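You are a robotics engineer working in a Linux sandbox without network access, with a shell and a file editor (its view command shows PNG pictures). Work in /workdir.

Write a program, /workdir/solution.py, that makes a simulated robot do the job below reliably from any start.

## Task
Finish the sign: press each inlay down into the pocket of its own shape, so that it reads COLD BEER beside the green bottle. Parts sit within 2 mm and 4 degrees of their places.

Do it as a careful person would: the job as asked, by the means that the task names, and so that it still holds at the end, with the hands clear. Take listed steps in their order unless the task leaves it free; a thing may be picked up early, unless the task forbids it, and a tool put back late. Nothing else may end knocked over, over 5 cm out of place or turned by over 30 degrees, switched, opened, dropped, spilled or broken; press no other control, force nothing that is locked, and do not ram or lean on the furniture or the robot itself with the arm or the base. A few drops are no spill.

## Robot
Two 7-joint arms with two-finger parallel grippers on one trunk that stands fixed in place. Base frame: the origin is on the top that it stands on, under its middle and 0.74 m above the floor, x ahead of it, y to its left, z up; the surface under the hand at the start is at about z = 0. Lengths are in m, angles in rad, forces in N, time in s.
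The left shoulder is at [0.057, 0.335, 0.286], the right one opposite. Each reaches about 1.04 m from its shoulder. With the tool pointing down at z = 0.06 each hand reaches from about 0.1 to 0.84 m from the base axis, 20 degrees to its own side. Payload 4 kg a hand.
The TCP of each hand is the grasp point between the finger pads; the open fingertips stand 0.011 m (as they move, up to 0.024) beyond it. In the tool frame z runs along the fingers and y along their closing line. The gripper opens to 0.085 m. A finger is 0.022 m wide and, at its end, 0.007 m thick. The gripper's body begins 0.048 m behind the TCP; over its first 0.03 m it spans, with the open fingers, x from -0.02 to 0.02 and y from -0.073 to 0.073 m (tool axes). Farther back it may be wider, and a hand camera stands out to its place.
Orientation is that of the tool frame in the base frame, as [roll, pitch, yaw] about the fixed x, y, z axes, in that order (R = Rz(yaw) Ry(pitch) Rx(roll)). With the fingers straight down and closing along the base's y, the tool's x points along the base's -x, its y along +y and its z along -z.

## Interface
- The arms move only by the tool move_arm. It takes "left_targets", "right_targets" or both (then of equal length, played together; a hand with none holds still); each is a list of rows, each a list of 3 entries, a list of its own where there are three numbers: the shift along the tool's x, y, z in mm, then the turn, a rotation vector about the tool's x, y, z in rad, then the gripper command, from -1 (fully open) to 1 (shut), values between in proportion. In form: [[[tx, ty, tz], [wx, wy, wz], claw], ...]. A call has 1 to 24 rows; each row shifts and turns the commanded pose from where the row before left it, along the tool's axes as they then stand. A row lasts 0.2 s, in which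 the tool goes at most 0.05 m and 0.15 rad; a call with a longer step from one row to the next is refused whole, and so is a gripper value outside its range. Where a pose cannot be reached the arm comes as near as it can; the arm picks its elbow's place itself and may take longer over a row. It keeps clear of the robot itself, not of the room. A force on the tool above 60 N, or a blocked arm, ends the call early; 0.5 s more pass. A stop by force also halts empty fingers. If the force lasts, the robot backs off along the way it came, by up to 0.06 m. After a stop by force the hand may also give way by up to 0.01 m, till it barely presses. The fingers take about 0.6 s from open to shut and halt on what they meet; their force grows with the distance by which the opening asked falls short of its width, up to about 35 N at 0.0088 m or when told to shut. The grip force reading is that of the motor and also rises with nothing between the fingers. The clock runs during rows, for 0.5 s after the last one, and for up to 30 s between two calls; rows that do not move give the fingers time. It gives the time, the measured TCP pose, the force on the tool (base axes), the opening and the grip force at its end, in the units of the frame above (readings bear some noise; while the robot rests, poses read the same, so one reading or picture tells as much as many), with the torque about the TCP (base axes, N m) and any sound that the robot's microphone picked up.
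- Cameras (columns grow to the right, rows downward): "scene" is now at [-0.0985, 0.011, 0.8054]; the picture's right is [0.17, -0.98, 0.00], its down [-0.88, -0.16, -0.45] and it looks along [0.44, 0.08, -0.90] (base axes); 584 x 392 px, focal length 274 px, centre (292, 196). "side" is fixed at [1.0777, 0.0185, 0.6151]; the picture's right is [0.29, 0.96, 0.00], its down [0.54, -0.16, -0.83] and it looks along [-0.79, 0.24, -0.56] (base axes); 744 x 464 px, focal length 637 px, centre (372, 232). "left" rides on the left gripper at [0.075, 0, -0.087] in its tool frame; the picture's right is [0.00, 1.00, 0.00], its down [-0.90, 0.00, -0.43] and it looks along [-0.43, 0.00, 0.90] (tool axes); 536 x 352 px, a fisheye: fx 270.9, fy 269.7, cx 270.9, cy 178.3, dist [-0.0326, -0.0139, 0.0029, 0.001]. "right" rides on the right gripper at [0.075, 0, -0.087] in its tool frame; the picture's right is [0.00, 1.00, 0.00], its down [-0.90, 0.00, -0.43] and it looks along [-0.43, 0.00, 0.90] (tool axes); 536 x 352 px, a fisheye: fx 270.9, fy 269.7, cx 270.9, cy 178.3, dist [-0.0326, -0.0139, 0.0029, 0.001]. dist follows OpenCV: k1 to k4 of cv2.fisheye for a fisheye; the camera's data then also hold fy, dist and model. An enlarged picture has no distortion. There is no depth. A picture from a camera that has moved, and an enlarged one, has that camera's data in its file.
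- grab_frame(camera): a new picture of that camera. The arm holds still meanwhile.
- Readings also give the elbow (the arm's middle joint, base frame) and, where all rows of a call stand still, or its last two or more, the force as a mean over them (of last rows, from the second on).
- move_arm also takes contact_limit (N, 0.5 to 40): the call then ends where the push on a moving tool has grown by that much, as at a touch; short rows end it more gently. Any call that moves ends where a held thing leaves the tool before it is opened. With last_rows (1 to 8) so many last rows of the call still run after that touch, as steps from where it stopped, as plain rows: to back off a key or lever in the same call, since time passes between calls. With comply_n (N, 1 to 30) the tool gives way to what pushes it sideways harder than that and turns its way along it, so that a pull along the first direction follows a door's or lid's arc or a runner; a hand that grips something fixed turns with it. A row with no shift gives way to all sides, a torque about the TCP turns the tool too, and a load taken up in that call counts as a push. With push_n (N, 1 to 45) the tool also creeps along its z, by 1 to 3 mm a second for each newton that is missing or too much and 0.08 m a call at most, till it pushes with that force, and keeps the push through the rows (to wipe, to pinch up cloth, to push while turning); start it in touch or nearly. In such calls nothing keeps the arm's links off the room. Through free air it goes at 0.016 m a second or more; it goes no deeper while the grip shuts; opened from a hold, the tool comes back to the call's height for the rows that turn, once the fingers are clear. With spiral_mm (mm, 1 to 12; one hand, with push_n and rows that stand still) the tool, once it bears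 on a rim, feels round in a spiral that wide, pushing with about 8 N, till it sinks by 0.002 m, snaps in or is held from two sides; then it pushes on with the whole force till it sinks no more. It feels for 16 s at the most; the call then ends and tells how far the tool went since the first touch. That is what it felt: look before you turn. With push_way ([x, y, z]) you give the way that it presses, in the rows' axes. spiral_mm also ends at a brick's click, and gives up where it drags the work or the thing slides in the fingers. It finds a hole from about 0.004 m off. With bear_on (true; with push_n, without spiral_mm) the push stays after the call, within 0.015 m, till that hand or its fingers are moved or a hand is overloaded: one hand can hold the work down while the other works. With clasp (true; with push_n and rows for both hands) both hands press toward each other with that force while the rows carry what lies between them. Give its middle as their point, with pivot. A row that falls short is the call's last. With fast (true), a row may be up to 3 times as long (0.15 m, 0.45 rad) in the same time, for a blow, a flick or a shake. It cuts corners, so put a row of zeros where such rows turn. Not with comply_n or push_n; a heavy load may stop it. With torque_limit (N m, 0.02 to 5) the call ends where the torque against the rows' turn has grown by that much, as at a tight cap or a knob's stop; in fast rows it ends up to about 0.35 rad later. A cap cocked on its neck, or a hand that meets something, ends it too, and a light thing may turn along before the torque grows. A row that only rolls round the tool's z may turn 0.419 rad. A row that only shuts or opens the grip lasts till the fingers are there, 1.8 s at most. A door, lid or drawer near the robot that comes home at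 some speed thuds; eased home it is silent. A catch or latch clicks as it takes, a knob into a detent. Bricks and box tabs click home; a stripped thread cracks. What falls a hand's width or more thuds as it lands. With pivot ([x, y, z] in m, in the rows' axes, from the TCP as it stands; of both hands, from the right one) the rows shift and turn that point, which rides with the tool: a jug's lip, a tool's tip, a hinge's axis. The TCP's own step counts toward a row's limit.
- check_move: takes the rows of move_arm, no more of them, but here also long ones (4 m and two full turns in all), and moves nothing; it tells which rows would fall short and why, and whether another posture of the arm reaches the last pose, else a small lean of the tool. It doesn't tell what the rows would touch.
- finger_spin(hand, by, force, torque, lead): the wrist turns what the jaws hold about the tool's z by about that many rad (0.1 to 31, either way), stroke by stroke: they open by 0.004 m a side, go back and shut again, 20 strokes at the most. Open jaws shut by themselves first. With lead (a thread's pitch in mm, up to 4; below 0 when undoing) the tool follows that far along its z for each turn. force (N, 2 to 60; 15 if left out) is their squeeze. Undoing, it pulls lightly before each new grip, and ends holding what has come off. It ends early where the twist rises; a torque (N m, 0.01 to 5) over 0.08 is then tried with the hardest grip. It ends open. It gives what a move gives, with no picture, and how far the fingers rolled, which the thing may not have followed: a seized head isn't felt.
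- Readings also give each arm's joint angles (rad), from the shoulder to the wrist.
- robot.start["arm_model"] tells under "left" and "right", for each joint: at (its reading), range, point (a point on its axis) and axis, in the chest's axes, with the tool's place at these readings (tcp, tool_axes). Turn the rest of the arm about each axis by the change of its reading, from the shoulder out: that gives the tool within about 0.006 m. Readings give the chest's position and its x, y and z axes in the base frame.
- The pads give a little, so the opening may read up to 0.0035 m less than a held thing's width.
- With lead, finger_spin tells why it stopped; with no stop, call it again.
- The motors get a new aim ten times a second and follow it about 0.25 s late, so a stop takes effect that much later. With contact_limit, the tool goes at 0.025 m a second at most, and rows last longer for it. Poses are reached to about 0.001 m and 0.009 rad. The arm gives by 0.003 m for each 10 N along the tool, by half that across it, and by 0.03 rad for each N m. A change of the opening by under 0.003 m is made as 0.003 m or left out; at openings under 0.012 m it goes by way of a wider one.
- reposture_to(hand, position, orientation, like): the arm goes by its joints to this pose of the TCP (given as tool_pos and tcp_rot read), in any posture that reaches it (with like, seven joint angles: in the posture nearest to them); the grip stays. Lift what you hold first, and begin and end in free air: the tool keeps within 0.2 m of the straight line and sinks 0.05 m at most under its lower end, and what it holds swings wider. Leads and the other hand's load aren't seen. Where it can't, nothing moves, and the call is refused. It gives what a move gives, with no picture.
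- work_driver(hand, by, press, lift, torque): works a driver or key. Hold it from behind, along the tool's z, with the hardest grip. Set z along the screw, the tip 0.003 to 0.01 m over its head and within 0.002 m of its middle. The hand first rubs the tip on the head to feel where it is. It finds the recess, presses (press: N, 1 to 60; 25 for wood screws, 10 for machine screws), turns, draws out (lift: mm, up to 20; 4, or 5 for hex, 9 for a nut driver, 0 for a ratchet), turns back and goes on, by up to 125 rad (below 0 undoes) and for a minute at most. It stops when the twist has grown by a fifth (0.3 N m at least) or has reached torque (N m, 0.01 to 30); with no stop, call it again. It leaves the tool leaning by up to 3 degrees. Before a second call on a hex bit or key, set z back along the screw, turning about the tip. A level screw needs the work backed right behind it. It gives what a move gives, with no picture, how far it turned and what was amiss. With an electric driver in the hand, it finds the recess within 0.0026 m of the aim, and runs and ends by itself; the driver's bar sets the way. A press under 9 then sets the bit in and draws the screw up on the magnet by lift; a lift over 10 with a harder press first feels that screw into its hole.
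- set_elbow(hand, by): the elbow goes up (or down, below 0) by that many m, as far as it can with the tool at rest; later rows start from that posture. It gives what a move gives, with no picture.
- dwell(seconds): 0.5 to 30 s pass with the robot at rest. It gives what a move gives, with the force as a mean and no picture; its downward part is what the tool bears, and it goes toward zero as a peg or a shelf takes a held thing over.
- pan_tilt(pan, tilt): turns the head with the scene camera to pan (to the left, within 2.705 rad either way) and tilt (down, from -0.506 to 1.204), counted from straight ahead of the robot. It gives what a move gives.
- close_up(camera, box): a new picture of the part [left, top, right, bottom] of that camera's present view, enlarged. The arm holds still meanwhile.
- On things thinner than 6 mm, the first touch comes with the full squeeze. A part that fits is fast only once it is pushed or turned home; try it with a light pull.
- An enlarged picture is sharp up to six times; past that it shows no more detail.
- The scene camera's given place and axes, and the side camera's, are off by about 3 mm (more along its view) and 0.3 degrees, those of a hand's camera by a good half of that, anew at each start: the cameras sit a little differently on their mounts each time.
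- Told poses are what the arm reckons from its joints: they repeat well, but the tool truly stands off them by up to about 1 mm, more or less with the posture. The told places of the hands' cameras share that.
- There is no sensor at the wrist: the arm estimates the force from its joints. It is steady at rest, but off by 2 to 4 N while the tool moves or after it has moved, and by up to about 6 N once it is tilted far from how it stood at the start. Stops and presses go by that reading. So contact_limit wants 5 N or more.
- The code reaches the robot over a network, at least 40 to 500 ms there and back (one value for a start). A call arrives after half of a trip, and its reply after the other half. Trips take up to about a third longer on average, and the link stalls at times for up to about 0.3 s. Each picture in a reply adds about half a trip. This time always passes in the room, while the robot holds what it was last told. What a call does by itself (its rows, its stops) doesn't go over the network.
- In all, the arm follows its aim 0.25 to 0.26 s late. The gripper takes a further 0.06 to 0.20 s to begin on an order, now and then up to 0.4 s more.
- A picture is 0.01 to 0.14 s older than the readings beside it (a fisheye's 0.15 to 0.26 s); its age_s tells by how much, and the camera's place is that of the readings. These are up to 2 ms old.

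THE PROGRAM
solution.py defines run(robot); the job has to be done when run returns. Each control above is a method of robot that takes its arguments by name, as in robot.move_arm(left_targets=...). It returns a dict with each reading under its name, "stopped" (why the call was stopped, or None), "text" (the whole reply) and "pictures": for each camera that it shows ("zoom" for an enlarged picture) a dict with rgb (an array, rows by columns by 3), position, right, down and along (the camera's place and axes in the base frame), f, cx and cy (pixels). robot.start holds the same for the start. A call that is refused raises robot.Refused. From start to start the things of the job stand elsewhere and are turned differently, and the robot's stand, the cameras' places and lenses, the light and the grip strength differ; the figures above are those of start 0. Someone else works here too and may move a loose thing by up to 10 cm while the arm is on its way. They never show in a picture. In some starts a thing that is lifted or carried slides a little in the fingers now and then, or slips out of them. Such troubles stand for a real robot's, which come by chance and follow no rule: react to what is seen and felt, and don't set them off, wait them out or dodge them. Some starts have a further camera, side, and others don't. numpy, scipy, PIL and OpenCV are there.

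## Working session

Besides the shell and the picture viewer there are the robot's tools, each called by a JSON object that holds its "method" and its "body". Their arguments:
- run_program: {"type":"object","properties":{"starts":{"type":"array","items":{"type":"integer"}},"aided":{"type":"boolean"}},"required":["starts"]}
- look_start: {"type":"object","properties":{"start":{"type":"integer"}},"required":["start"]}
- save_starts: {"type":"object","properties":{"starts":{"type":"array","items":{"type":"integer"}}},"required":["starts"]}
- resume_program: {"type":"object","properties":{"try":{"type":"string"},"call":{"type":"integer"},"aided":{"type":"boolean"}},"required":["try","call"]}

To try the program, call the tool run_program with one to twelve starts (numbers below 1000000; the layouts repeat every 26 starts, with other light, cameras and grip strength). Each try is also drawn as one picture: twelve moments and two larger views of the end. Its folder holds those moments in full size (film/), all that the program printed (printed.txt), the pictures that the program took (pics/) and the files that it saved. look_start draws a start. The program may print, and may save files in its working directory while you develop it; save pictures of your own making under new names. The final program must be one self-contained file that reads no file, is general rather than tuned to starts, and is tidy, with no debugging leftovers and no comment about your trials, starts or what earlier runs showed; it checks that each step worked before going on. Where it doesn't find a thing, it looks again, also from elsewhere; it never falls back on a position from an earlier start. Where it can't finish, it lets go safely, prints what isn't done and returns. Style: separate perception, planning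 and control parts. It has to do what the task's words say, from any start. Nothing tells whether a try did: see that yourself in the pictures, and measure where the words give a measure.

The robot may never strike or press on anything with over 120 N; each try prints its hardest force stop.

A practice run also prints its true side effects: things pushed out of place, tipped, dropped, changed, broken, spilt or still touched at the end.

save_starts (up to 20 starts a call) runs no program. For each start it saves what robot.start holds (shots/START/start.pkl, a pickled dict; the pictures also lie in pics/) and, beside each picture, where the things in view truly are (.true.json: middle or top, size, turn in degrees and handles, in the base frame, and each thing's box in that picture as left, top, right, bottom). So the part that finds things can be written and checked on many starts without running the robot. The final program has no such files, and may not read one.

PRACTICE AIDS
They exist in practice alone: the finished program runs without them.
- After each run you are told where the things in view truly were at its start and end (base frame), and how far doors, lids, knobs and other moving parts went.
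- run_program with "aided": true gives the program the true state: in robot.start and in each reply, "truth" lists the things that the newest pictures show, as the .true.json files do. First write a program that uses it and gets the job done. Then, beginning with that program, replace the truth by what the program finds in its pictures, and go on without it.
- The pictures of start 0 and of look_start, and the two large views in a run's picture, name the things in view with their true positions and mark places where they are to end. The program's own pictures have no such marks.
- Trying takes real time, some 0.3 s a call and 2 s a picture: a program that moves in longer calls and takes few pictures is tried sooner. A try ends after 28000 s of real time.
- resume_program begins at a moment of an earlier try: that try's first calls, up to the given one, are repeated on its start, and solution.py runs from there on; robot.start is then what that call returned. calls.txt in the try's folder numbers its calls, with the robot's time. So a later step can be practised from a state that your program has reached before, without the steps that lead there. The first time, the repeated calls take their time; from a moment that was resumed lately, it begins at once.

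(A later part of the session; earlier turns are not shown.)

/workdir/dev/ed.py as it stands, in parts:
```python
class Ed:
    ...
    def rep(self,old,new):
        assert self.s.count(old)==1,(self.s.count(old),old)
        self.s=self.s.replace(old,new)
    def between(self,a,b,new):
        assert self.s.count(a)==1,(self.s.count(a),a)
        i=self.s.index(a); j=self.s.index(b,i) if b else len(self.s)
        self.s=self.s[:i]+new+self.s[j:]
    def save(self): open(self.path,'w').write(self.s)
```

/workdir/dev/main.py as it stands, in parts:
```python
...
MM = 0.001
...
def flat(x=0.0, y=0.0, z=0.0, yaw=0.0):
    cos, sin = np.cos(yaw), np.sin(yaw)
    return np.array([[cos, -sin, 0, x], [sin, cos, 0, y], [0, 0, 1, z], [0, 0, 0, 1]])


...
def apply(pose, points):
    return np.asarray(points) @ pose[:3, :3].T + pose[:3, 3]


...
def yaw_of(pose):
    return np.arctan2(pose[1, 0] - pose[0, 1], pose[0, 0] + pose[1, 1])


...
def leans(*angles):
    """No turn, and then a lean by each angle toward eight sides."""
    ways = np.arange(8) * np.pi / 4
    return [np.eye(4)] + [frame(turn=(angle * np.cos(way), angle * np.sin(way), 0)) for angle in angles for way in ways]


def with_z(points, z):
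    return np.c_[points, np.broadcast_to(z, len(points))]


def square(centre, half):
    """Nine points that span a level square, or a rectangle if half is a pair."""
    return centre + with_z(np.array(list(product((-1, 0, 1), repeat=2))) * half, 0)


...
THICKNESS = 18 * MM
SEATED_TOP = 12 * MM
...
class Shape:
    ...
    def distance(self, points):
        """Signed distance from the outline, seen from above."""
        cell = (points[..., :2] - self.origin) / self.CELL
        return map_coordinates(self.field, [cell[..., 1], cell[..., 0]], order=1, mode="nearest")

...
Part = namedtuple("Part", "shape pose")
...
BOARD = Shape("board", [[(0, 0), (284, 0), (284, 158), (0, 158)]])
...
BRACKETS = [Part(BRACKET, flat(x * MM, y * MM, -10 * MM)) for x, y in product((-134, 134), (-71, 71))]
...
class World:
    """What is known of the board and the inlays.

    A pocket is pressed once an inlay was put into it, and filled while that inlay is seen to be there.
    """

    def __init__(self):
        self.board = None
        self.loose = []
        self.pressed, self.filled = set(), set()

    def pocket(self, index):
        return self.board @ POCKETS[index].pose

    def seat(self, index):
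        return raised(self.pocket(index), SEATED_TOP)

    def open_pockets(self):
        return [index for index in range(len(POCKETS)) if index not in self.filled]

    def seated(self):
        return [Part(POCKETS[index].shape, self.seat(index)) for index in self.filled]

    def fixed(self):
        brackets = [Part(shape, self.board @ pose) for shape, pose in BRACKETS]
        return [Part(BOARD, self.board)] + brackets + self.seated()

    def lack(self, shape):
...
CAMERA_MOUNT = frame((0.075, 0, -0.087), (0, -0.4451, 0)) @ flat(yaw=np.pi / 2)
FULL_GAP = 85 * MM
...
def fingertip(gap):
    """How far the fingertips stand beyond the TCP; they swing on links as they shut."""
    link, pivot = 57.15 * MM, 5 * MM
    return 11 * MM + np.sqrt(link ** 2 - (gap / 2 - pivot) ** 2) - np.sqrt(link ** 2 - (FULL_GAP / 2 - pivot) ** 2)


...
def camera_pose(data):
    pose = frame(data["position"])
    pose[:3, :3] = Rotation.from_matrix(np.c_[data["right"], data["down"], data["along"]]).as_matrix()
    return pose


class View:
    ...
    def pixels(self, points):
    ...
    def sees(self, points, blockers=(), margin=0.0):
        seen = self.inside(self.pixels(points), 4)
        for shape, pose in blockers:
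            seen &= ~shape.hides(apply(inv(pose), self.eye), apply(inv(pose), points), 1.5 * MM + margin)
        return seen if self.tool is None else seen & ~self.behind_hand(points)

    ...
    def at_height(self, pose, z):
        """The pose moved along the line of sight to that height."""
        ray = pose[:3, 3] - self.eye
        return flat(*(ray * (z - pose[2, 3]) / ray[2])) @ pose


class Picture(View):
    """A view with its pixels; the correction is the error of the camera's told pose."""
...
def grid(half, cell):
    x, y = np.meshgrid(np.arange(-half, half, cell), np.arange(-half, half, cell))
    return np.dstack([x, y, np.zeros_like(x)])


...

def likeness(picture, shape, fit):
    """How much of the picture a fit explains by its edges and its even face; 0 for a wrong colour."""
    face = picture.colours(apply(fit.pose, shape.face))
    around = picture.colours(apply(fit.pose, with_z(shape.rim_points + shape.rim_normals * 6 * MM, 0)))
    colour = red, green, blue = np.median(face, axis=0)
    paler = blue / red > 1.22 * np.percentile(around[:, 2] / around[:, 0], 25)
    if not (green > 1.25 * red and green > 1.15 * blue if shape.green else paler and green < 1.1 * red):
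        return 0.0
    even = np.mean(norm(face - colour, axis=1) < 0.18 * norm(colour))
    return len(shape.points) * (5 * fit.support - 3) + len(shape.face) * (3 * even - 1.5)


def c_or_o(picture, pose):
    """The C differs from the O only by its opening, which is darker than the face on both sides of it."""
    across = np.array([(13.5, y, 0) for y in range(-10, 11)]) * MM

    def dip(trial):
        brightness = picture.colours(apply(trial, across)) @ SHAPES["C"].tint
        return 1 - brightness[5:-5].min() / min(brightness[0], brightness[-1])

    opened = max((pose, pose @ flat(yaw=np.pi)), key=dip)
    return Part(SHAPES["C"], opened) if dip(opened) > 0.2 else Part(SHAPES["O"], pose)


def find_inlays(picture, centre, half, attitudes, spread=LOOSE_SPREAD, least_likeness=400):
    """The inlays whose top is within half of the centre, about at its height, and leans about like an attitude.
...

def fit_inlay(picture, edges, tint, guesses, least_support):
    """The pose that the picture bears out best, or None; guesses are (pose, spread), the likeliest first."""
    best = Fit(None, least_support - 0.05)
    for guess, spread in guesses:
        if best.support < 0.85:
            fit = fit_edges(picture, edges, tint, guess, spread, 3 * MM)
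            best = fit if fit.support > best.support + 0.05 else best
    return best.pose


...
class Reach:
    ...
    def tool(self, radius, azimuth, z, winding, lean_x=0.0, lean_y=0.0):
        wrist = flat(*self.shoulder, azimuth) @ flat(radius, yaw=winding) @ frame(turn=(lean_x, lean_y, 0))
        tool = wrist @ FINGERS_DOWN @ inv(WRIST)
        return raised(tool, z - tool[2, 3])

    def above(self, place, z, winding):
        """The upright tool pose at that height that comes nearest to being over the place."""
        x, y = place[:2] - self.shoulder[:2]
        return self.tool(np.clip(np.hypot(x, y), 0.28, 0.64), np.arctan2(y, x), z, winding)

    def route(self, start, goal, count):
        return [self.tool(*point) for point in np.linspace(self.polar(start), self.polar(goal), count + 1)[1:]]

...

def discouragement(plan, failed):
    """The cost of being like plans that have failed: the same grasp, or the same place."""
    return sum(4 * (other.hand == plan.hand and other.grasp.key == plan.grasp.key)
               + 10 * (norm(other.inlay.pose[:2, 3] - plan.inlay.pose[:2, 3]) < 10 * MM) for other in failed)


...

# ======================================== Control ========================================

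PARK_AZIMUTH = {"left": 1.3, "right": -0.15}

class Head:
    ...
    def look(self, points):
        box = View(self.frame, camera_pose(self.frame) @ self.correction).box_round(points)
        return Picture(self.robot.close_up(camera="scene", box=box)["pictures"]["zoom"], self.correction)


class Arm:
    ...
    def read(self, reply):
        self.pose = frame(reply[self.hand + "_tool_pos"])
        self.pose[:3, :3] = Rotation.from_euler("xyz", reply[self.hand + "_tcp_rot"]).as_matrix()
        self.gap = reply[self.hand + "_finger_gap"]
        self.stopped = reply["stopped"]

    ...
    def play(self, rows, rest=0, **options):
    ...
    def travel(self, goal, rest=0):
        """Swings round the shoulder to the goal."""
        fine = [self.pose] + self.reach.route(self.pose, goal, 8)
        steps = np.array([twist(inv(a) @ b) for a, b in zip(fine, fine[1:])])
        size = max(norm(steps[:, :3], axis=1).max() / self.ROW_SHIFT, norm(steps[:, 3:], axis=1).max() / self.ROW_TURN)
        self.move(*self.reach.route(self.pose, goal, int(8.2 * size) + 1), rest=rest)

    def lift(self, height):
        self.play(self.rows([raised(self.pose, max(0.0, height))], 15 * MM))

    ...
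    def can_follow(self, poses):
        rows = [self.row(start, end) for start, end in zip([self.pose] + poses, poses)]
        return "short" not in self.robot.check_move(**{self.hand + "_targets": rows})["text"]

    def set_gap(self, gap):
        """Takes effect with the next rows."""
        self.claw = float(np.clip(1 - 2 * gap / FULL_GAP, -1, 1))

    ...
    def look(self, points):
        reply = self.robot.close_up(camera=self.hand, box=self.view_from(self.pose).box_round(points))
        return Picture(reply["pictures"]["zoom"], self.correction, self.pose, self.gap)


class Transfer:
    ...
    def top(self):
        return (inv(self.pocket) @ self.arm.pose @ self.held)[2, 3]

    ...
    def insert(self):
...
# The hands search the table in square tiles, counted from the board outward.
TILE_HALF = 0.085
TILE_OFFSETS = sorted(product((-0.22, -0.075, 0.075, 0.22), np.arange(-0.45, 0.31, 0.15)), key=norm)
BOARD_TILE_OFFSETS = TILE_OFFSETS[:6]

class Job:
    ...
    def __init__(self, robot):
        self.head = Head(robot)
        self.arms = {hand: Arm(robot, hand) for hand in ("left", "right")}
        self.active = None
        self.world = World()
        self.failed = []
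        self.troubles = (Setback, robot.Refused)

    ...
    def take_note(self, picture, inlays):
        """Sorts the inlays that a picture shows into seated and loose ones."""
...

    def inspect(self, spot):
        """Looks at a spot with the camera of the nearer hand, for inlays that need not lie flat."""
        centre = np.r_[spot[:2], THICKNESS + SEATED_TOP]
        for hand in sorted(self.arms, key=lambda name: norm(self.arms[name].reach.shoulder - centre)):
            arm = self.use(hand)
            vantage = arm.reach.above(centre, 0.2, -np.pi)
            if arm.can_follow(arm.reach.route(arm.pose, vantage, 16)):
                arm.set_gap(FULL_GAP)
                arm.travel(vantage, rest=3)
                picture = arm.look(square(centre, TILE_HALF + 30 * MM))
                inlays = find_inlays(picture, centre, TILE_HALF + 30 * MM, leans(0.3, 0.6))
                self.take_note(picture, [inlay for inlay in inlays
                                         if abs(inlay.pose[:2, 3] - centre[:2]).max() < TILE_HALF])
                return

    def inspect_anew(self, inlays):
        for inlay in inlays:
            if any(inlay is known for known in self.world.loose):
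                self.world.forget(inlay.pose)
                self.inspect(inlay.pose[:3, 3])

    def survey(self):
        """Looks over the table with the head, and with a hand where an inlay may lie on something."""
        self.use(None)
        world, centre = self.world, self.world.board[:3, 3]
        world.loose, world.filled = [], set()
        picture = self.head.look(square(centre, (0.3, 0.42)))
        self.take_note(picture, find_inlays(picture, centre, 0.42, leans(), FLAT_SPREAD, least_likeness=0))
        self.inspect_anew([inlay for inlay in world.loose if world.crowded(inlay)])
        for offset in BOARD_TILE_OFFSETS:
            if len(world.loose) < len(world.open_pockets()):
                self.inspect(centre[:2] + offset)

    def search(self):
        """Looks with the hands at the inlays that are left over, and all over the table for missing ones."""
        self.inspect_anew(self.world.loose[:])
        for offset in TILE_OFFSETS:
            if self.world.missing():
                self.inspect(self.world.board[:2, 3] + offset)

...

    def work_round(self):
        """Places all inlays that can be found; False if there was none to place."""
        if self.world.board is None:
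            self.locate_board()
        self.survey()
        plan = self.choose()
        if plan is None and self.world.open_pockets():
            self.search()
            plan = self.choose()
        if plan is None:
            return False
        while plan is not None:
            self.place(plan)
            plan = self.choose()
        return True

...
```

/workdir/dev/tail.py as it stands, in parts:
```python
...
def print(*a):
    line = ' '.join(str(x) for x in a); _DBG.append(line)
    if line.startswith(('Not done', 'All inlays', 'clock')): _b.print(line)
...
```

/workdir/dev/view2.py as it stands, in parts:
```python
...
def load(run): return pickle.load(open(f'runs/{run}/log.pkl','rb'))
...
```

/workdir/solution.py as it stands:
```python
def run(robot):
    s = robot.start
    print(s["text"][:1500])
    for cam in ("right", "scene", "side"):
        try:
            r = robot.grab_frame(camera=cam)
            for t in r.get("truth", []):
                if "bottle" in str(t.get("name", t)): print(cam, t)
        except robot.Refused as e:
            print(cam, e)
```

{"method": "resume_program", "body": {"try": "025_start46", "call": 166, "aided": true}}

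```text
start 46: the program ran to its end; ended at 305 s after 3 calls; force stops 0; side effects: sg bottle8 on the floor; picture: runs/026_start46/film.png
truly, at the start (base frame, m): letter-c inlay middle [0.412, 0.218, 0.009], turned 13.0 degrees; letter-o inlay middle [0.216, -0.082, 0.009], turned 160.0 degrees; letter-l inlay middle [0.495, 0.268, 0.009], turned -65.0 degrees; letter-d inlay middle [0.416, 0.022, 0.009], turned -151.0 degrees; letter-b inlay middle [0.351, 0.33, 0.009], turned 93.0 degrees; letter-e inlay middle [0.416, 0.117, 0.009], turned 138.0 degrees; letter-e inlay middle [0.497, 0.141, 0.009], turned 46.0 degrees; letter-r inlay middle [0.365, -0.071, 0.009], turned 54.0 degrees; bottle-shaped inlay middle [0.234, 0.327, 0.009], turned 92.0 degrees; sign board middle [0.285, 0.13, 0.009], turned 90.0 degrees
truly, at the end (base frame, m): letter-c inlay middle [0.249, 0.026, 0.021], turned 90.0 degrees; letter-o inlay middle [0.249, 0.078, 0.021], turned 90.0 degrees; letter-l inlay middle [0.249, 0.13, 0.021], turned 90.0 degrees; letter-d inlay middle [0.416, 0.022, 0.009], turned -151.0 degrees; letter-b inlay middle [0.322, 0.026, 0.021], turned 90.0 degrees; letter-e inlay middle [0.321, 0.078, 0.021], turned 90.0 degrees; letter-e inlay middle [0.322, 0.13, 0.021], turned 90.0 degrees; letter-r inlay middle [0.322, 0.182, 0.021], turned 90.0 degrees; bottle-shaped inlay middle [0.388, 0.498, -0.723], turned -62.0 degrees; sign board middle [0.285, 0.13, 0.009], turned 90.0 degrees
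clock: 303.8
left_tool_pos: [0.1621, 0.6962, 0.2495]
left_tcp_rot: [-3.138, 0.003, -2.642]
left_contact_force: [-0.1, -0.8, 0.9]
left_moment: [0.22, -0.02, -0.16]
left_finger_gap: 0.0544
left_grasp_force: 0.1
left_joint angles: [-0.677, 0.278, 0.805, 1.806, -0.223, 1.15, -2.087]
left_elbow: [0.1489, 0.4109, 0.689]
right_tool_pos: [0.2419, 0.3278, 0.0762]
right_tcp_rot: [3.14, 0.002, 0.035]
right_contact_force: [-1.5, 2.8, 1.3]
right_moment: [-0.18, -0.03, -0.14]
right_finger_gap: 0.0
right_grasp_force: 18.4
right_joint angles: [1.517, 1.182, 0.761, 0.731, -0.703, 1.408, -0.997]
right_elbow: [0.0879, 0.06, 0.4419]
right joints allow a turn about the tool's z of: [2.094, -4.363]
chest position: [0.0001, 0.0002, 0.2856]
chest axes: [[1.0, 0.0, 0.0], [0.0, 1.0, 0.0], [0.0, 0.0, 1.0]]
head pan, tilt: [0.152, 1.15]
stopped in row 3 (right hand): the held thing left the tool; the commanded pose is now the measured one
right {'name': 'bottle-shaped inlay', 'centre': [0.256, 0.485, -0.423], 'size': [0.034, 0.12, 0.018], 'yaw': 144.0, 'tilt': 117, 'foot_top_z': [-0.48, -0.365]}
scene {'name': 'bottle-shaped inlay', 'centre': [0.338, 0.505, -0.686], 'size': [0.034, 0.12, 0.018], 'yaw': 136.0, 'tilt': 125, 'foot_top_z': [-0.732, -0.64]}
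side {'name': 'bottle-shaped inlay', 'centre': [0.39, 0.495, -0.72], 'size': [0.034, 0.12, 0.018], 'yaw': -43.0, 'tilt': 76, 'foot_top_z': [-0.748, -0.691]}
```

```bash
cd /workdir && cat > dev/exp5.py <<'E'
import numpy as np
CLAW = CLAW_VALUE
def show(robot, r, tag):
    print(tag, r["clock"], r["right_tool_pos"], r["right_finger_gap"], r["right_grasp_force"], r["stopped"], [l for l in r["text"].split("\n") if "sound" in l or "hear" in l])
def run(robot):
    show(robot, robot.start, "start")
    z = [[0, 0, 0], [0, 0, 0], CLAW]
    r = robot.move_arm(right_targets=[z, z]); show(robot, r, "grip")
    r = robot.move_arm(right_targets=[[[0, 0, -14.67], [0, 0, 0], CLAW]] * 3); show(robot, r, "lift")
    for i in range(3):
        r = robot.grab_frame(camera="side")
        for t in r.get("truth", []):
            if "bottle" in str(t.get("name", t)): print(r["clock"], t)
    r = robot.dwell(seconds=1); show(robot, r, "dwell")
E
sed 's/CLAW_VALUE/1.0/' dev/exp5.py > solution.py
```

```text
(no output)
```

{"method": "resume_program", "body": {"try": "025_start46", "call": 164, "aided": true}}

```text
start 46: the program crashed; ended at 304 s after 3 calls; force stops 0; side effects: none; picture: runs/027_start46/film.png
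truly, at the start (base frame, m): letter-c inlay middle [0.412, 0.218, 0.009], turned 13.0 degrees; letter-o inlay middle [0.216, -0.082, 0.009], turned 160.0 degrees; letter-l inlay middle [0.495, 0.268, 0.009], turned -65.0 degrees; letter-d inlay middle [0.416, 0.022, 0.009], turned -151.0 degrees; letter-b inlay middle [0.351, 0.33, 0.009], turned 93.0 degrees; letter-e inlay middle [0.416, 0.117, 0.009], turned 138.0 degrees; letter-e inlay middle [0.497, 0.141, 0.009], turned 46.0 degrees; letter-r inlay middle [0.365, -0.071, 0.009], turned 54.0 degrees; bottle-shaped inlay middle [0.234, 0.327, 0.009], turned 92.0 degrees; sign board middle [0.285, 0.13, 0.009], turned 90.0 degrees
truly, at the end (base frame, m): letter-c inlay middle [0.249, 0.026, 0.021], turned 90.0 degrees; letter-o inlay middle [0.249, 0.078, 0.021], turned 90.0 degrees; letter-l inlay middle [0.249, 0.13, 0.021], turned 90.0 degrees; letter-d inlay middle [0.416, 0.022, 0.009], turned -151.0 degrees; letter-b inlay middle [0.322, 0.026, 0.021], turned 90.0 degrees; letter-e inlay middle [0.321, 0.078, 0.021], turned 90.0 degrees; letter-e inlay middle [0.322, 0.13, 0.021], turned 90.0 degrees; letter-r inlay middle [0.322, 0.182, 0.021], turned 90.0 degrees; bottle-shaped inlay middle [0.234, 0.322, 0.009], turned 87.0 degrees; sign board middle [0.285, 0.13, 0.009], turned 90.0 degrees
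start 300.3 [0.2423, 0.3276, 0.0318] 0.0451 0.0 None []
grip 302.2 [0.2422, 0.3278, 0.032] 0.0339 24.0 None []
lift 303.4 [0.2422, 0.3277, 0.0762] 0.0253 0.1 None []
Traceback (most recent call last):
  File "solution.py", line 13, in run
    if "bottle" in str(t.get("name", t)): print(r["clock"], t)
                                                ~^^^^^^^^^
KeyError: 'clock'
```

```bash
cd /workdir && cat > dev/exp5.py <<'E'
CLAW, STEP = CLAW_VALUE, STEP_VALUE
def show(r, tag):
    print(tag, r["clock"], r["right_tool_pos"], r["right_finger_gap"], r["right_grasp_force"], r["stopped"])
def run(robot):
    z = [[0, 0, 0], [0, 0, 0], CLAW]
    r = robot.move_arm(right_targets=[z, z]); show(r, "grip")
    r = robot.move_arm(right_targets=[[[0, 0, -STEP], [0, 0, 0], CLAW]] * 3 + [z] * 3); show(r, "lift")
    r = robot.dwell(seconds=1); show(r, "dwell")
    r = robot.grab_frame(camera="side")
    for t in r.get("truth", []):
        if "bottle" in str(t.get("name", t)): print(t)
E
sed 's/CLAW_VALUE/1.0/; s/STEP_VALUE/14.7/' dev/exp5.py > solution.py
```

```text
(no output)
```

{"method": "resume_program", "body": {"try": "025_start46", "call": 164, "aided": true}}

```text
start 46: the program ran to its end; ended at 306 s after 4 calls; force stops 0; side effects: sg bottle8 is still touched; picture: runs/028_start46/film.png
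truly, at the start (base frame, m): letter-c inlay middle [0.412, 0.218, 0.009], turned 13.0 degrees; letter-o inlay middle [0.216, -0.082, 0.009], turned 160.0 degrees; letter-l inlay middle [0.495, 0.268, 0.009], turned -65.0 degrees; letter-d inlay middle [0.416, 0.022, 0.009], turned -151.0 degrees; letter-b inlay middle [0.351, 0.33, 0.009], turned 93.0 degrees; letter-e inlay middle [0.416, 0.117, 0.009], turned 138.0 degrees; letter-e inlay middle [0.497, 0.141, 0.009], turned 46.0 degrees; letter-r inlay middle [0.365, -0.071, 0.009], turned 54.0 degrees; bottle-shaped inlay middle [0.234, 0.327, 0.009], turned 92.0 degrees; sign board middle [0.285, 0.13, 0.009], turned 90.0 degrees
truly, at the end (base frame, m): letter-c inlay middle [0.249, 0.026, 0.021], turned 90.0 degrees; letter-o inlay middle [0.249, 0.078, 0.021], turned 90.0 degrees; letter-l inlay middle [0.249, 0.13, 0.021], turned 90.0 degrees; letter-d inlay middle [0.416, 0.022, 0.009], turned -151.0 degrees; letter-b inlay middle [0.322, 0.026, 0.021], turned 90.0 degrees; letter-e inlay middle [0.321, 0.078, 0.021], turned 90.0 degrees; letter-e inlay middle [0.322, 0.13, 0.021], turned 90.0 degrees; letter-r inlay middle [0.322, 0.182, 0.021], turned 90.0 degrees; bottle-shaped inlay middle [0.233, 0.327, 0.053], turned 92.0 degrees; sign board middle [0.285, 0.13, 0.009], turned 90.0 degrees
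grip 302.2 [0.2422, 0.3278, 0.032] 0.0339 24.0 None
lift 304.1 [0.2422, 0.3278, 0.0758] 0.0339 23.3 None
dwell 305.7 [0.2422, 0.3278, 0.0756] 0.0339 23.7 None
{'name': 'bottle-shaped inlay', 'centre': [0.233, 0.327, 0.053], 'size': [0.034, 0.12, 0.018], 'yaw': 92.0, 'tilt': 0, 'foot_top_z': [0.043, 0.062]}
```

```bash
cd /workdir && cat dev/tail.py && cat dev/sum.sh && grep -l "left the tool\|not in the fingers" runs/0{1,2}*/printed.txt | wc -l && ls runs/018_*/ | head -20
```

```text
# ---- development logging ----
import pickle as _pk, time as _tm
from collections import Counter
import builtins as _b
_DBG = []
def print(*a):
    line = ' '.join(str(x) for x in a); _DBG.append(line)
    if line.startswith(('Not done', 'All inlays', 'clock')): _b.print(line)
np.set_printoptions(precision=2, suppress=True, linewidth=200)
_LOG = []; _ST = {}
def _keep(tag, picture, *extra):
    _LOG.append((tag, picture.lens, picture.tool, picture.gap, inv(picture.told) @ picture.pose, extra))
def _mm(T): 
    t = twist(T); return np.r_[t[:3] / MM, t[3:] * 1000].round(1)
_fit_inlay = fit_inlay
def fit_inlay(picture, edges, tint, guesses, least):
    pose = _fit_inlay(picture, edges, tint, guesses, least); guess, spread = guesses[0]; shape = edges.__self__
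    f = fit_edges(picture, edges, tint, guess if pose is None else pose, spread, 0.5 * MM)
    if _ST.get('quiet'): return pose
    _keep('inlay', picture, shape.name, guess, pose, spread)
    print('   fit', shape.name, None if pose is None else _mm(inv(guess) @ pose), 'sup %.2f' % f.support, '#%d' % (len(_LOG) - 1))
    return pose
_measure_pocket = measure_pocket
def measure_pocket(picture, shape, guess, blockers):
    pose = _measure_pocket(picture, shape, guess, blockers)
    f = fit_edges(picture, shape.pocket_edges, POCKET_TINT, guess if pose is None else pose, [2 * MM, 2 * MM, MM, 0.003, 0.003, 0.005], 0.5 * MM, blockers)
    _keep('pocket', picture, shape.name, guess, pose, [(s.name, p) for s, p in blockers])
    print('   pocket', shape.name, None if pose is None else _mm(inv(guess) @ pose), 'sup %.2f' % f.support, '#%d' % (len(_LOG) - 1))
    return pose
def _show(found): return [(s.name, *(p[:3, 3] / MM).round().astype(int).tolist(), round(np.degrees(yaw_of(p))), round(float(tilt_of(p)), 2)) for s, p in found]
_find_inlays = find_inlays
def find_inlays(picture, centre, half, attitudes, spread=LOOSE_SPREAD, least_likeness=400):
    found = _find_inlays(picture, centre, half, attitudes, spread, least_likeness)
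    _keep('find', picture, centre, half, attitudes, spread, [(s.name, p) for s, p in found], _ST.get('truth'))
    if half > 0.1 or not found: print('   found #%d' % (len(_LOG) - 1) if len(attitudes) == 1 else '   INSPECT #%d %s' % (len(_LOG) - 1, (centre / MM).round()), _show(found))
    return found
_solve_mount = solve_mount
def solve_mount(s):
    b, m = _solve_mount(s)
    for p, pose in s: _keep('cal', p, pose)
    print('mount', _mm(m), 'board', _mm(b), [_mm(inv(b) @ p.told @ m @ inv(p.pose) @ pose) for p, pose in s]); return b, m
_read = Arm.read
def _rd(self, reply):
    _read(self, reply); self.reply = reply; _ST['clock'] = reply.get('clock')
    extra = [l for l in reply['text'].split('\n') if l and not l.startswith(('left_', 'right_', 'chest', 'head', 'clock')) and 'joints allow' not in l and 'as much as was asked' not in l]
    if extra: print('   !!', reply.get('clock'), extra)
Arm.read = _rd
def _wrap(cls, name, after):
    f = getattr(cls, name)
    def g(self, *a, **k):
        r = f(self, *a, **k); after(self, r, *a); return r
    setattr(cls, name, g)
def _err(t): return _mm(inv(t.pocket) @ t.arm.pose @ t.held)
_wrap(Job, 'choose', lambda s, p: p and print('PLAN t=%.0f' % _ST['clock'], p.hand, p.grasp.key, 'cost %.1f' % p.grasp.cost, 'at', (p.inlay.pose[:3, 3] / MM).round(), 'tilt %.2f' % tilt_of(p.inlay.pose), 'room %.1f' % (finger_room(p.inlay, p.grasp, s.world) / MM)))
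_wrap(Arm, 'can_follow', lambda s, r, *a: r or print('   no route', s.hand))
_wrap(Transfer, 'line_up', lambda s, r: (_ST.update(t=s), print('   lined', _err(s), 'held', _mm(s.held @ s.grasp.tool))))
_wrap(Arm, 'press', lambda s, r, h: 't' in _ST and _ST['t'].held is not None and print('   press', h, _err(_ST['t']), 'F', s.reply[s.hand + '_contact_force'], 'gap', s.gap))
_cm = Arm.can_follow
_run = run
def run(robot):
    t = _tm.process_time()
    check = _ST['check'] = robot.check_move
    def loud(**k):
        r = check(**k)
        if 'short' in r['text']: print('   check:', r['text'][:300].replace('\n', ' | '))
        return r
    close = robot.close_up
    def closeup(**k):
        r = close(**k); _ST['truth'] = r.get('truth'); return r
    try: robot.check_move = loud; robot.close_up = closeup
    except Exception as e: print(e)
    try: _run(robot)
    finally:
        _pk.dump(_LOG, open('log.pkl', 'wb')); print('clock', _ST['clock'], 'cpu %.0f' % (_tm.process_time() - t)); open('debug.txt', 'w').write('\n'.join(_DBG) + '\n')
MOST_ROUNDS = 10
#!/bin/bash
for d in runs/$1_start*; do echo "== ${d#runs/} noroute $(grep -c 'no route' $d/debug.txt) spirals $(grep -c 'first touch' $d/debug.txt) insp $(grep -c INSPECT $d/debug.txt) low: $(grep -E 'sup 0.[0-6]' $d/debug.txt | awk '{printf "%s %s %s%s; ", $1,$2,$(NF-1),$NF}')"; grep -E "^the|^drop|^no " $d/debug.txt | cut -c1-120 | uniq -c; done
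22
runs/018_start31/:
calls.txt
debug.txt
film
film.png
log.pkl
pics
printed.txt
solution.py

runs/018_start60/:
calls.txt
debug.txt
film
film.png
log.pkl
pics
printed.txt
solution.py
```

```bash
cd /workdir && python3 - <<'E'
import glob, cv2, numpy as np, json
z=sorted(glob.glob('runs/025_start40/pics/*_zoom.png'))
print(len(z))
for i,f in enumerate(z[25:60]):
    d=json.load(open(f[:-4]+'.json')); print(i+25,f[-12:],d['position'],d['along'])
E
```

```text
157
25 151_zoom.png [0.581, 0.1989, 0.1723] [-0.4169, 0.1009, -0.9033]
26 157_zoom.png [0.2509, -0.0159, 0.1608] [-0.0026, 0.4312, -0.9023]
27 159_zoom.png [0.2498, -0.0515, 0.1409] [0.0022, 0.4307, -0.9024]
28 169_zoom.png [0.2508, -0.0503, 0.1838] [0.0008, 0.4224, -0.9064]
29 174_zoom.png [0.4347, 0.3664, 0.1729] [0.3221, -0.2864, -0.9023]
30 182_zoom.png [0.267, 0.0749, 0.1615] [-0.0028, 0.4294, -0.9031]
31 184_zoom.png [0.2508, 0.0453, 0.1421] [-0.0061, 0.4143, -0.9102]
32 195_zoom.png [0.2506, 0.0451, 0.1829] [-0.0066, 0.4207, -0.9072]
33 199_zoom.png [0.4093, -0.1121, 0.1715] [-0.397, -0.1738, -0.9013]
34 206_zoom.png [0.2313, 0.2239, 0.1614] [0.0019, -0.432, -0.9019]
35 208_zoom.png [0.2489, 0.2529, 0.1404] [0.0021, -0.432, -0.9018]
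36 220_zoom.png [0.2521, 0.253, 0.1859] [-0.0127, -0.4219, -0.9065]
37 223_zoom.png [0.1853, 0.3918, 0.1732] [0.3243, -0.2813, -0.9031]
38 234_zoom.png [-0.1012, 0.009, 0.8028] [0.4026, 0.062, -0.9133]
39 239_zoom.png [0.2744, 0.0445, 0.2864] [-0.2587, 0.3427, -0.9031]
40 242_zoom.png [0.4233, 0.088, 0.2869] [-0.3561, 0.2361, -0.9042]
41 246_zoom.png [0.3982, 0.2168, 0.2875] [-0.4117, 0.1343, -0.9013]
42 249_zoom.png [0.3348, 0.4075, 0.155] [-0.353, -0.5916, -0.7248]
43 252_zoom.png [-0.1012, 0.009, 0.8028] [0.4026, 0.062, -0.9133]
44 257_zoom.png [0.2734, 0.0443, 0.2866] [-0.2597, 0.3445, -0.9022]
45 260_zoom.png [0.4226, 0.0865, 0.2871] [-0.356, 0.2401, -0.9032]
46 264_zoom.png [0.3971, 0.2165, 0.2867] [-0.4053, 0.1339, -0.9043]
47 267_zoom.png [0.265, 0.2487, 0.1956] [0.0855, 0.3524, -0.9319]
48 270_zoom.png [-0.1012, 0.009, 0.8028] [0.4026, 0.062, -0.9133]
49 275_zoom.png [0.2746, 0.0449, 0.2861] [-0.257, 0.348, -0.9016]
50 278_zoom.png [0.4234, 0.0879, 0.2865] [-0.3576, 0.2353, -0.9038]
51 282_zoom.png [0.3973, 0.2165, 0.2868] [-0.407, 0.1314, -0.904]
52 285_zoom.png [0.2965, -0.0973, 0.16] [0.5208, 0.1972, -0.8306]
53 291_zoom.png [0.3231, 0.1248, 0.1501] [-0.0029, 0.5666, -0.824]
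54 293_zoom.png [0.3216, 0.0892, 0.1301] [0.0008, 0.5578, -0.83]
55 301_zoom.png [0.3219, 0.0894, 0.1734] [0.0015, 0.5631, -0.8264]
56 304_zoom.png [0.336, 0.414, 0.18] [-0.2488, -0.4393, -0.8632]
57 307_zoom.png [-0.1012, 0.009, 0.8028] [0.4026, 0.062, -0.9133]
58 312_zoom.png [0.2776, 0.0453, 0.287] [-0.2612, 0.3407, -0.9031]
59 315_zoom.png [0.423, 0.0874, 0.2864] [-0.3559, 0.2363, -0.9042]
```

```bash
cd /workdir && python3 - <<'E'
import glob, cv2, numpy as np, json
z=sorted(glob.glob('runs/025_start40/pics/*_zoom.png'))
def row(idx,h=400):
    ims=[]
    for i in idx:
        im=cv2.imread(z[i]); im=cv2.resize(im,(int(im.shape[1]*h/im.shape[0]),h)); cv2.putText(im,str(i),(5,20),0,0.7,(0,255,255),2); ims.append(im)
    return np.hstack(ims)
rows=[row([37,38,41]),row([42,47,56])]
w=max(r.shape[1] for r in rows)
cv2.imwrite('m1.png',np.vstack([np.pad(r,((0,0),(0,w-r.shape[1]),(0,0))) for r in rows]))
E
```

```text
(no output)
```

View /workdir/m1.png

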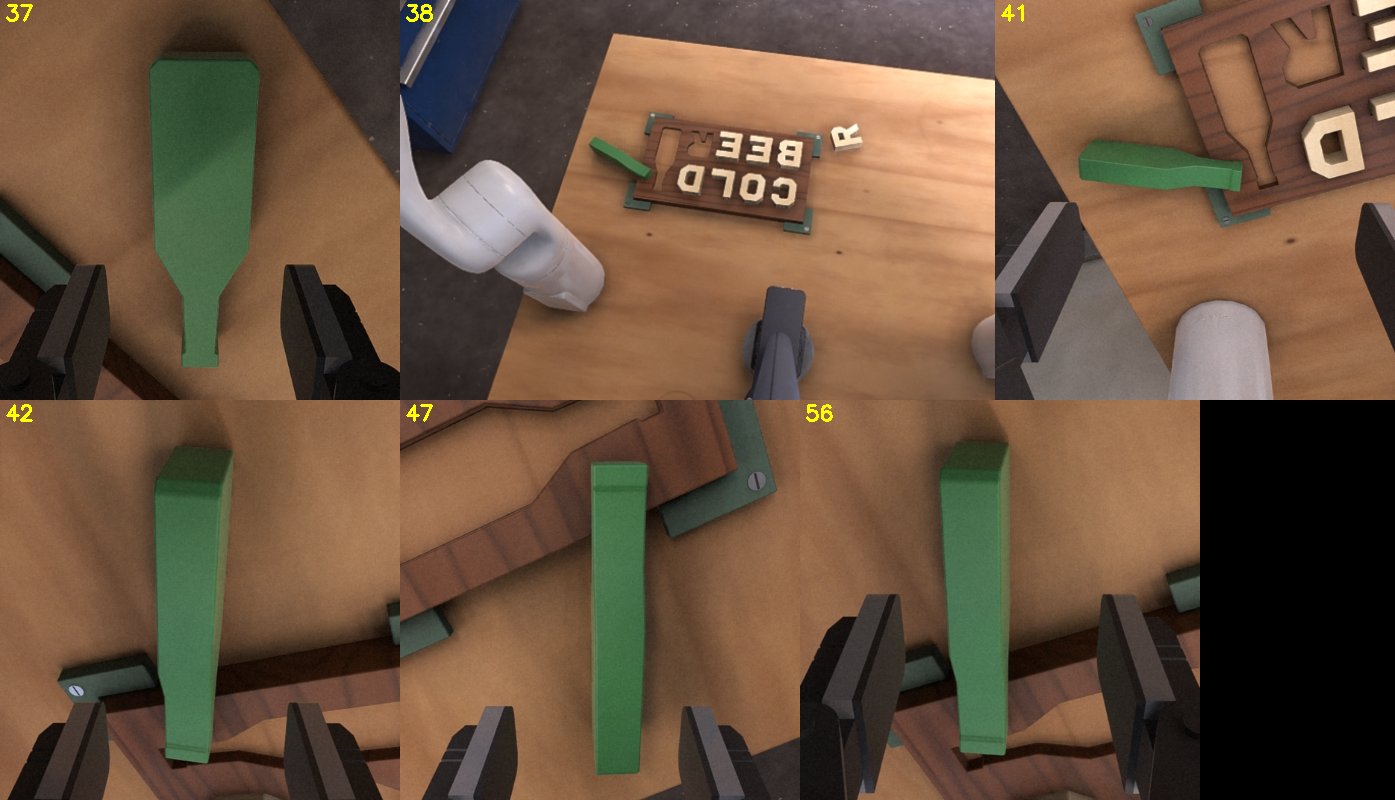

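```bash
cd /workdir && python3 - <<'E'
import glob,re
for f in sorted(glob.glob('runs/*/debug.txt')):
    L=open(f).read().split('\n'); last=None
    for i,l in enumerate(L):
        if l.startswith('PLAN'): last=l; n=i
        if l.startswith('the') and ('left the tool' in l or 'not in the fingers' in l) and last:
            name=re.search(r"\('(\w+)'",last).group(1)
            stage=sum(x.startswith(('   fit','   pocket','   lined','   press')) for x in L[n:i])
            nxt=[x for x in L[i:] if x.startswith('PLAN') and "('%s'"%name in x]
            g=lambda s: re.search(r'at (\[.*?\]) tilt (\S+)',s).groups()
            row=re.search(r'row (\d+)',l)
            print(f[5:-10],name,last.split()[2],'stage',stage,'row',row and row.group(1),g(last),'->',[g(x) for x in nxt[:2]])
E
```

```text
015_start30 E left stage 3 row 5 ('[422.  37.  18.]', '0.00') -> [('[322. 144.  36.]', '0.02')]
015_start31 R left stage 1 row None ('[336. -61.  18.]', '0.00') -> [('[246. -63.  18.]', '0.00')]
015_start32 E left stage 1 row 3 ('[419.  41.  18.]', '0.00') -> [('[452. 111.  18.]', '0.00'), ('[415.  45.  18.]', '0.00')]
015_start37 D right stage 1 row 3 ('[ 447. -156.   18.]', '0.00') -> [('[ 434. -149.   18.]', '0.00')]
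015_start52 bottle right stage 1 row 20 ('[259. 316.  19.]', '0.01') -> [('[260. 191.  36.]', '0.01')]
015_start55 bottle right stage 1 row None ('[ 60. 212.  18.]', '0.00') -> [('[-38. 224.  18.]', '0.00'), ('[-38. 224.  18.]', '0.00')]
015_start57 O left stage 1 row 5 ('[ 208. -138.   18.]', '0.00') -> [('[249. -88.  17.]', '0.00')]
015_start58 R left stage 1 row 6 ('[260. -57.  18.]', '0.00') -> [('[304.  65.  48.]', '0.01')]
015_start58 D right stage 1 row 3 ('[450. -37.  18.]', '0.00') -> [('[452. -40.  18.]', '0.00')]
015_start59 E left stage 1 row None ('[485. 181.  18.]', '0.00') -> [('[495. 127.  18.]', '0.00')]
018_start82 R left stage 1 row 12 ('[340. -71.  18.]', '0.00') -> [('[327. 197.  36.]', '0.01')]
018_start82 bottle right stage 1 row 13 ('[252. 344.  20.]', '0.02') -> [('[290. 246.  36.]', '0.01')]
019_start104 R right stage 1 row None ('[320. -92.  18.]', '0.00') -> [('[281. -42.  18.]', '0.00')]
019_start105 E left stage 1 row None ('[433. 130.  18.]', '0.00') -> [('[452.  60.  18.]', '0.00'), ('[486. -19.  18.]', '0.00')]
019_start107 E left stage 1 row None ('[423. 112.  18.]', '0.00') -> [('[440. -30.  19.]', '0.00'), ('[456. 203.  18.]', '0.00')]
019_start89 L left stage 1 row 3 ('[432. 348.  18.]', '0.00') -> [('[402. 319.  18.]', '0.00')]
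020_start109 E left stage 1 row None ('[415. 119.  18.]', '0.00') -> [('[421.  67.  18.]', '0.00')]
020_start109 B left stage 1 row 6 ('[411. 276.  18.]', '0.00') -> [('[403. 216.  18.]', '0.00')]
020_start110 R left stage 1 row None ('[261. -56.  18.]', '0.00') -> [('[ 268. -154.   18.]', '0.00')]
020_start112 E left stage 1 row 3 ('[424. -70.  18.]', '0.00') -> [('[425. -69.  18.]', '0.00')]
020_start114 E left stage 1 row None ('[418. 103.  18.]', '0.00') -> [('[455.  23.  18.]', '0.01')]
023_start152 B left stage 1 row None ('[306. 324.  18.]', '0.00') -> [('[225. 362.  18.]', '0.00')]
```

```bash
cd /workdir/dev && cat ed.py && cat mk.sh && cat exp3.py | head -80
```

```text
class Ed:
    def __init__(self,path): self.path=path; self.s=open(path).read()
    def rep(self,old,new):
        assert self.s.count(old)==1,(self.s.count(old),old)
        self.s=self.s.replace(old,new)
    def between(self,a,b,new):
        assert self.s.count(a)==1,(self.s.count(a),a)
        i=self.s.index(a); j=self.s.index(b,i) if b else len(self.s)
        self.s=self.s[:i]+new+self.s[j:]
    def save(self): open(self.path,'w').write(self.s)
#!/bin/bash
cd /workdir; cat dev/main.py dev/tail.py > solution.py; python3 -c "import solution"

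_dropped = Counter(); _rng = None
_sight = Transfer.sight_pocket
def _drop(self):
    global _rng
    if _rng is None: _rng = np.random.default_rng(int(abs(self.inlay.pose[0, 3]) * 1e4) // 20)
    if _dropped[self.index] == 0:
        _dropped[self.index] += 1
        arm, w = self.arm, self.world
        for _ in range(200):
            if w.filled and _rng.random() < 0.5:
                s = w.seat(list(w.filled)[_rng.integers(len(w.filled))]); a = _rng.uniform(0, 6.28)
                p = s[:2, 3] + _rng.uniform(0.02, 0.038) * np.array([np.cos(a), np.sin(a)])
            else:
                k = _rng.integers(len(BOARD.points)); p = apply(w.board, with_z(BOARD.points + BOARD.normals * _rng.uniform(-0.002, 0.016), 0))[k, :2]
            tool = flat(*p, CARRY_TOP, yaw_of(self.pocket) + _rng.uniform(-0.8, 0.8)) @ inv(self.held)
            if arm.reach.strain(tool) < 0.5 and arm.can_follow(arm.reach.route(arm.pose, tool, 8)): break
        arm.travel(tool, rest=1)
        print('DROP', self.shape.name, (p / MM).round())
        arm.grip(self.grasp.width + 12 * MM); arm.move(raised(arm.pose, 0.03)); arm.grip(0)
        raise Setback('dropped on purpose')
    _sight(self)
Transfer.sight_pocket = _drop
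MOST_ROUNDS = 40
```

```bash
cd /workdir/dev && python3 - <<'E'
from ed import Ed
e=Ed('main.py')

e.rep('''    A pocket is pressed once an inlay was put into it, and filled while that inlay is seen to be there.
    """

    def __init__(self):
        self.board = None
        self.loose = []
''','''    A pocket is pressed once an inlay was put into it, and filled while that inlay is seen to be there.
    A patch is something of an inlay's colour whose shape was not made out.
    """

    def __init__(self):
        self.board = None
        self.loose, self.patches = [], []
''')
e.rep('''    def fixed(self):
        brackets = [Part(shape, self.board @ pose) for shape, pose in BRACKETS]
        return [Part(BOARD, self.board)] + brackets + self.seated()
''','''    def brackets(self):
        return [Part(shape, self.board @ pose) for shape, pose in BRACKETS]

    def fixed(self):
        return [Part(BOARD, self.board)] + self.brackets() + self.seated()

    def ground(self, points, margin):
        """The height of the highest fixed part within the margin of the points, seen from above."""
        return max([pose[2, 3] for shape, pose in self.fixed()
                    if shape.distance(apply(inv(pose), points)).min() < margin], default=0.0)
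''')
e.between('def likeness(picture, shape, fit):','def c_or_o','''def inlay_coloured(colours, around, is_green):
    """Which colours are those of the bottle, or else of a letter: paler than the wood around."""
    red, green, blue = colours.T
    if is_green:
        return (green > 1.25 * red) & (green > 1.15 * blue)
    return (blue / red > 1.22 * np.percentile(around[:, 2] / around[:, 0], 25)) & (green < 1.1 * red)


def likeness(picture, shape, fit):
    """How much of the picture a fit explains by its edges and its even face; 0 for a wrong colour."""
    face = picture.colours(apply(fit.pose, shape.face))
    around = picture.colours(apply(fit.pose, with_z(shape.rim_points + shape.rim_normals * 6 * MM, 0)))
    colour = np.median(face, axis=0)
    if not inlay_coloured(colour, around, shape.green):
        return 0.0
    even = np.mean(norm(face - colour, axis=1) < 0.18 * norm(colour))
    return len(shape.points) * (5 * fit.support - 3) + len(shape.face) * (3 * even - 1.5)


''')
e.rep('''def fit_inlay(picture, edges, tint, guesses, least_support):''','''def find_patches(picture, centre, half, known):
    """Whatever has an inlay's colour and size and is no known part, as poses with x along its length."""
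    cell = 2 * MM
    places = grid(half, cell) + [*centre[:2], 0]
    points = places.reshape(-1, 3)
    colours = picture.colours(points)
    bright = colours[:, 2] > np.median(colours[:, 2])
    mask = inlay_coloured(colours, colours, True) | inlay_coloured(colours, colours, False) & bright
    mask = np.uint8(mask & picture.sees(points, known, 3 * MM)).reshape(places.shape[:2])
    mask = cv2.morphologyEx(mask, cv2.MORPH_OPEN, np.ones((3, 3)))
    patches = []
    for contour in cv2.findContours(mask, cv2.RETR_EXTERNAL, cv2.CHAIN_APPROX_SIMPLE)[0]:
        middle, sides, degrees = cv2.minAreaRect(contour)
        if 12 * MM < min(sides) * cell < 70 * MM and 30 * MM < max(sides) * cell < 160 * MM:
            yaw = np.radians(degrees + 90 * (sides[0] < sides[1]))
            patches.append(picture.at_height(flat(*places[0, 0, :2] + np.multiply(middle, cell), 0, yaw), centre[2]))
    return sorted(patches, key=lambda patch: norm(patch[:3, 3] - centre))


def fit_inlay(picture, edges, tint, guesses, least_support):''')

e.rep('''def discouragement(plan, failed):
    """The cost of being like plans that have failed: the same grasp, or the same place."""
    return sum(4 * (other.hand == plan.hand and other.grasp.key == plan.grasp.key)
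               + 10 * (norm(other.inlay.pose[:2, 3] - plan.inlay.pose[:2, 3]) < 10 * MM) for other in failed)
''','''def count_at(place, poses):
    return sum(norm(pose[:2, 3] - place[:2, 3]) < 20 * MM for pose in poses)


def failures_at(place, failed):
    return count_at(place, [plan.inlay.pose for plan in failed])


def discouragement(plan, failed):
    """The cost of being like plans that have failed: the same grasp, or the same place."""
    alike = sum(other.hand == plan.hand and other.grasp.key == plan.grasp.key for other in failed)
    return 4 * alike + 10 * failures_at(plan.inlay.pose, failed)
''')
e.rep('''

# ======================================== Control''','''

def tipping_strokes(patch, world, reach, attempt):
    """Tool poses that stroke across a patch ever lower, so that shut fingers meet what stands there at its top.

    The first attempt tips it toward the side with more room, or else toward the board.
    """
    centre = patch[:3, 3] * [1, 1, 0]

    def drawback(way):
        landing = centre + np.outer([20 * MM, 35 * MM, 50 * MM], way)
        return world.ground(landing, 5 * MM), norm(landing[-1] - world.board[:3, 3])

    way = sorted((patch[:3, 1], -patch[:3, 1]), key=drawback)[attempt]
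    line = centre + np.outer(np.linspace(-40 * MM, 10 * MM, 6), way)
    upright = reach.above(centre, 0, -np.pi)
    lowest = max(world.ground(line, 15 * MM) + 2 * MM, 26 * MM) + fingertip(0)
    return [flat(*point + [0, 0, z] - upright[:3, 3]) @ upright
            for z in lowest + np.arange(6, -1, -1) * 8 * MM for point in line[[0, -1, 0]]]


# ======================================== Control''')

e.rep('''        self.failed = []
        self.troubles''','''        self.failed, self.tipped = [], []
        self.troubles''')
e.between('    def inspect(self, spot):','    def inspect_anew','''    def arms_by_distance(self, place):
        """Takes the arms into use one after the other, the nearer one first."""
        return map(self.use, sorted(self.arms, key=lambda hand: norm(self.arms[hand].reach.shoulder - place)))

    def look_down(self, centre):
        """A picture of a tile from the camera of a hand, or None if no hand gets over it."""
        for arm in self.arms_by_distance(centre):
            vantage = arm.reach.above(centre, 0.2, -np.pi)
            if arm.can_follow(arm.reach.route(arm.pose, vantage, 16)):
                arm.set_gap(FULL_GAP)
                arm.travel(vantage, rest=3)
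                return arm.look(square(centre, TILE_VIEW))
        return None

    def inspect(self, spot):
        """Looks at a tile with a hand, for inlays that need not lie flat."""
        world, centre = self.world, np.r_[spot[:2], THICKNESS + SEATED_TOP]
        picture = self.look_down(centre)
        if picture is not None:
            inlays = find_inlays(picture, centre, TILE_VIEW, leans(0.3, 0.6))
            self.take_note(picture, [inlay for inlay in inlays if abs(inlay.pose[:3, 3] - centre).max() < TILE_HALF])
            world.patches += find_patches(picture, centre, TILE_VIEW, world.brackets() + world.seated() + world.loose)

''')
e.rep('''TILE_HALF = 0.085
''','''TILE_HALF = 0.085
TILE_VIEW = TILE_HALF + 30 * MM
''')
e.rep('''        world.loose, world.filled = [], set()
''','''        world.loose, world.patches, world.filled = [], [], set()
''')
e.rep('''    def work_round(self):
        """Places all inlays that can be found; False if there was none to place."""
''','''    def tip_over(self, patch):
        """Lays an inlay flat that stands on its edge; False if no hand gets there."""
        for arm in self.arms_by_distance(patch[:3, 3]):
            strokes = tipping_strokes(patch, self.world, arm.reach, count_at(patch, self.tipped))
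            if arm.can_follow(arm.reach.route(arm.pose, strokes[0], 16) + strokes[-3:]):
                self.tipped.append(patch)
                arm.set_gap(0)
                arm.travel(strokes[0], rest=1)
                arm.play(arm.rows(strokes, 10 * MM), contact_limit=8)
                arm.lift(strokes[0][2, 3] - arm.pose[2, 3])
                return True
        return False

    def upset_leftover(self):
        """Tips over one of the things that can't be taken as they are, twice at most; False if there is none."""
        world = self.world
        for place in [inlay.pose for inlay in world.loose] + world.patches:
            centre = np.r_[place[:2, 3], THICKNESS + SEATED_TOP]
            picture = self.look_down(centre)
            if picture is not None:
                for patch in find_patches(picture, centre, TILE_VIEW, world.brackets() + world.seated())[:1]:
                    if count_at(patch, self.tipped) < 2 and self.tip_over(patch):
                        return True
        return False

    def work_round(self):
        """Places all inlays that can be found; False if there was nothing left to try."""
''')
e.rep('''        if plan is None:
            return False
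        while plan''','''        if plan is None:
            return bool(self.world.open_pockets()) and self.upset_leftover()
        if failures_at(plan.inlay.pose, self.failed) > 1 and self.upset_leftover():
            return True
        while plan''')
e.save()
E
cd /workdir && cat > dev/t20.py <<'E'
import sys,glob,json,cv2,numpy as np
sys.path.insert(0,'dev')
from main import *
def load(f):
    d=json.load(open(f[:-4]+'.json')); d['rgb']=cv2.imread(f)[...,::-1].copy(); return d
z=sorted(glob.glob('runs/025_start40/pics/*_zoom.png'))
w=World(); w.board=flat(.285,.13,.018,np.pi/2); w.filled=set(range(8))-{7}
out=[]
for i,c in ((39,(.21,.13)),(40,(.36,.13)),(41,(.36,.28)),(46,(.36,.28))):
    d=load(z[i]); cam=camera_pose(d); tool=cam@inv(CAMERA_MOUNT)
    p=Picture(d,np.eye(4),tool,0.085); centre=np.r_[tool[:2,3],0.03]
    ps=find_patches(p,centre,TILE_VIEW,w.brackets()+w.seated())
    print(i,centre.round(3),[(q[:3,3].round(3),round(np.degrees(yaw_of(q)))) for q in ps])
    im=d['rgb'][...,::-1].copy()
    for q in ps:
        a=p.pixels(apply(q,[[-.03,0,0],[.03,0,0]])).astype(int); cv2.line(im,tuple(a[0]),tuple(a[1]),(0,0,255),2)
    out.append(cv2.resize(im,(400,400)))
cv2.imwrite('m1.png',np.hstack(out))
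E
python3 dev/t20.py
```

```text
39 [0.229 0.104 0.03 ] []
40 [0.361 0.129 0.03 ] []
41 [0.327 0.24  0.03 ] [(array([0.272, 0.3  , 0.03 ]), 63)]
46 [0.326 0.24  0.03 ] [(array([0.272, 0.299, 0.03 ]), 65)]
```

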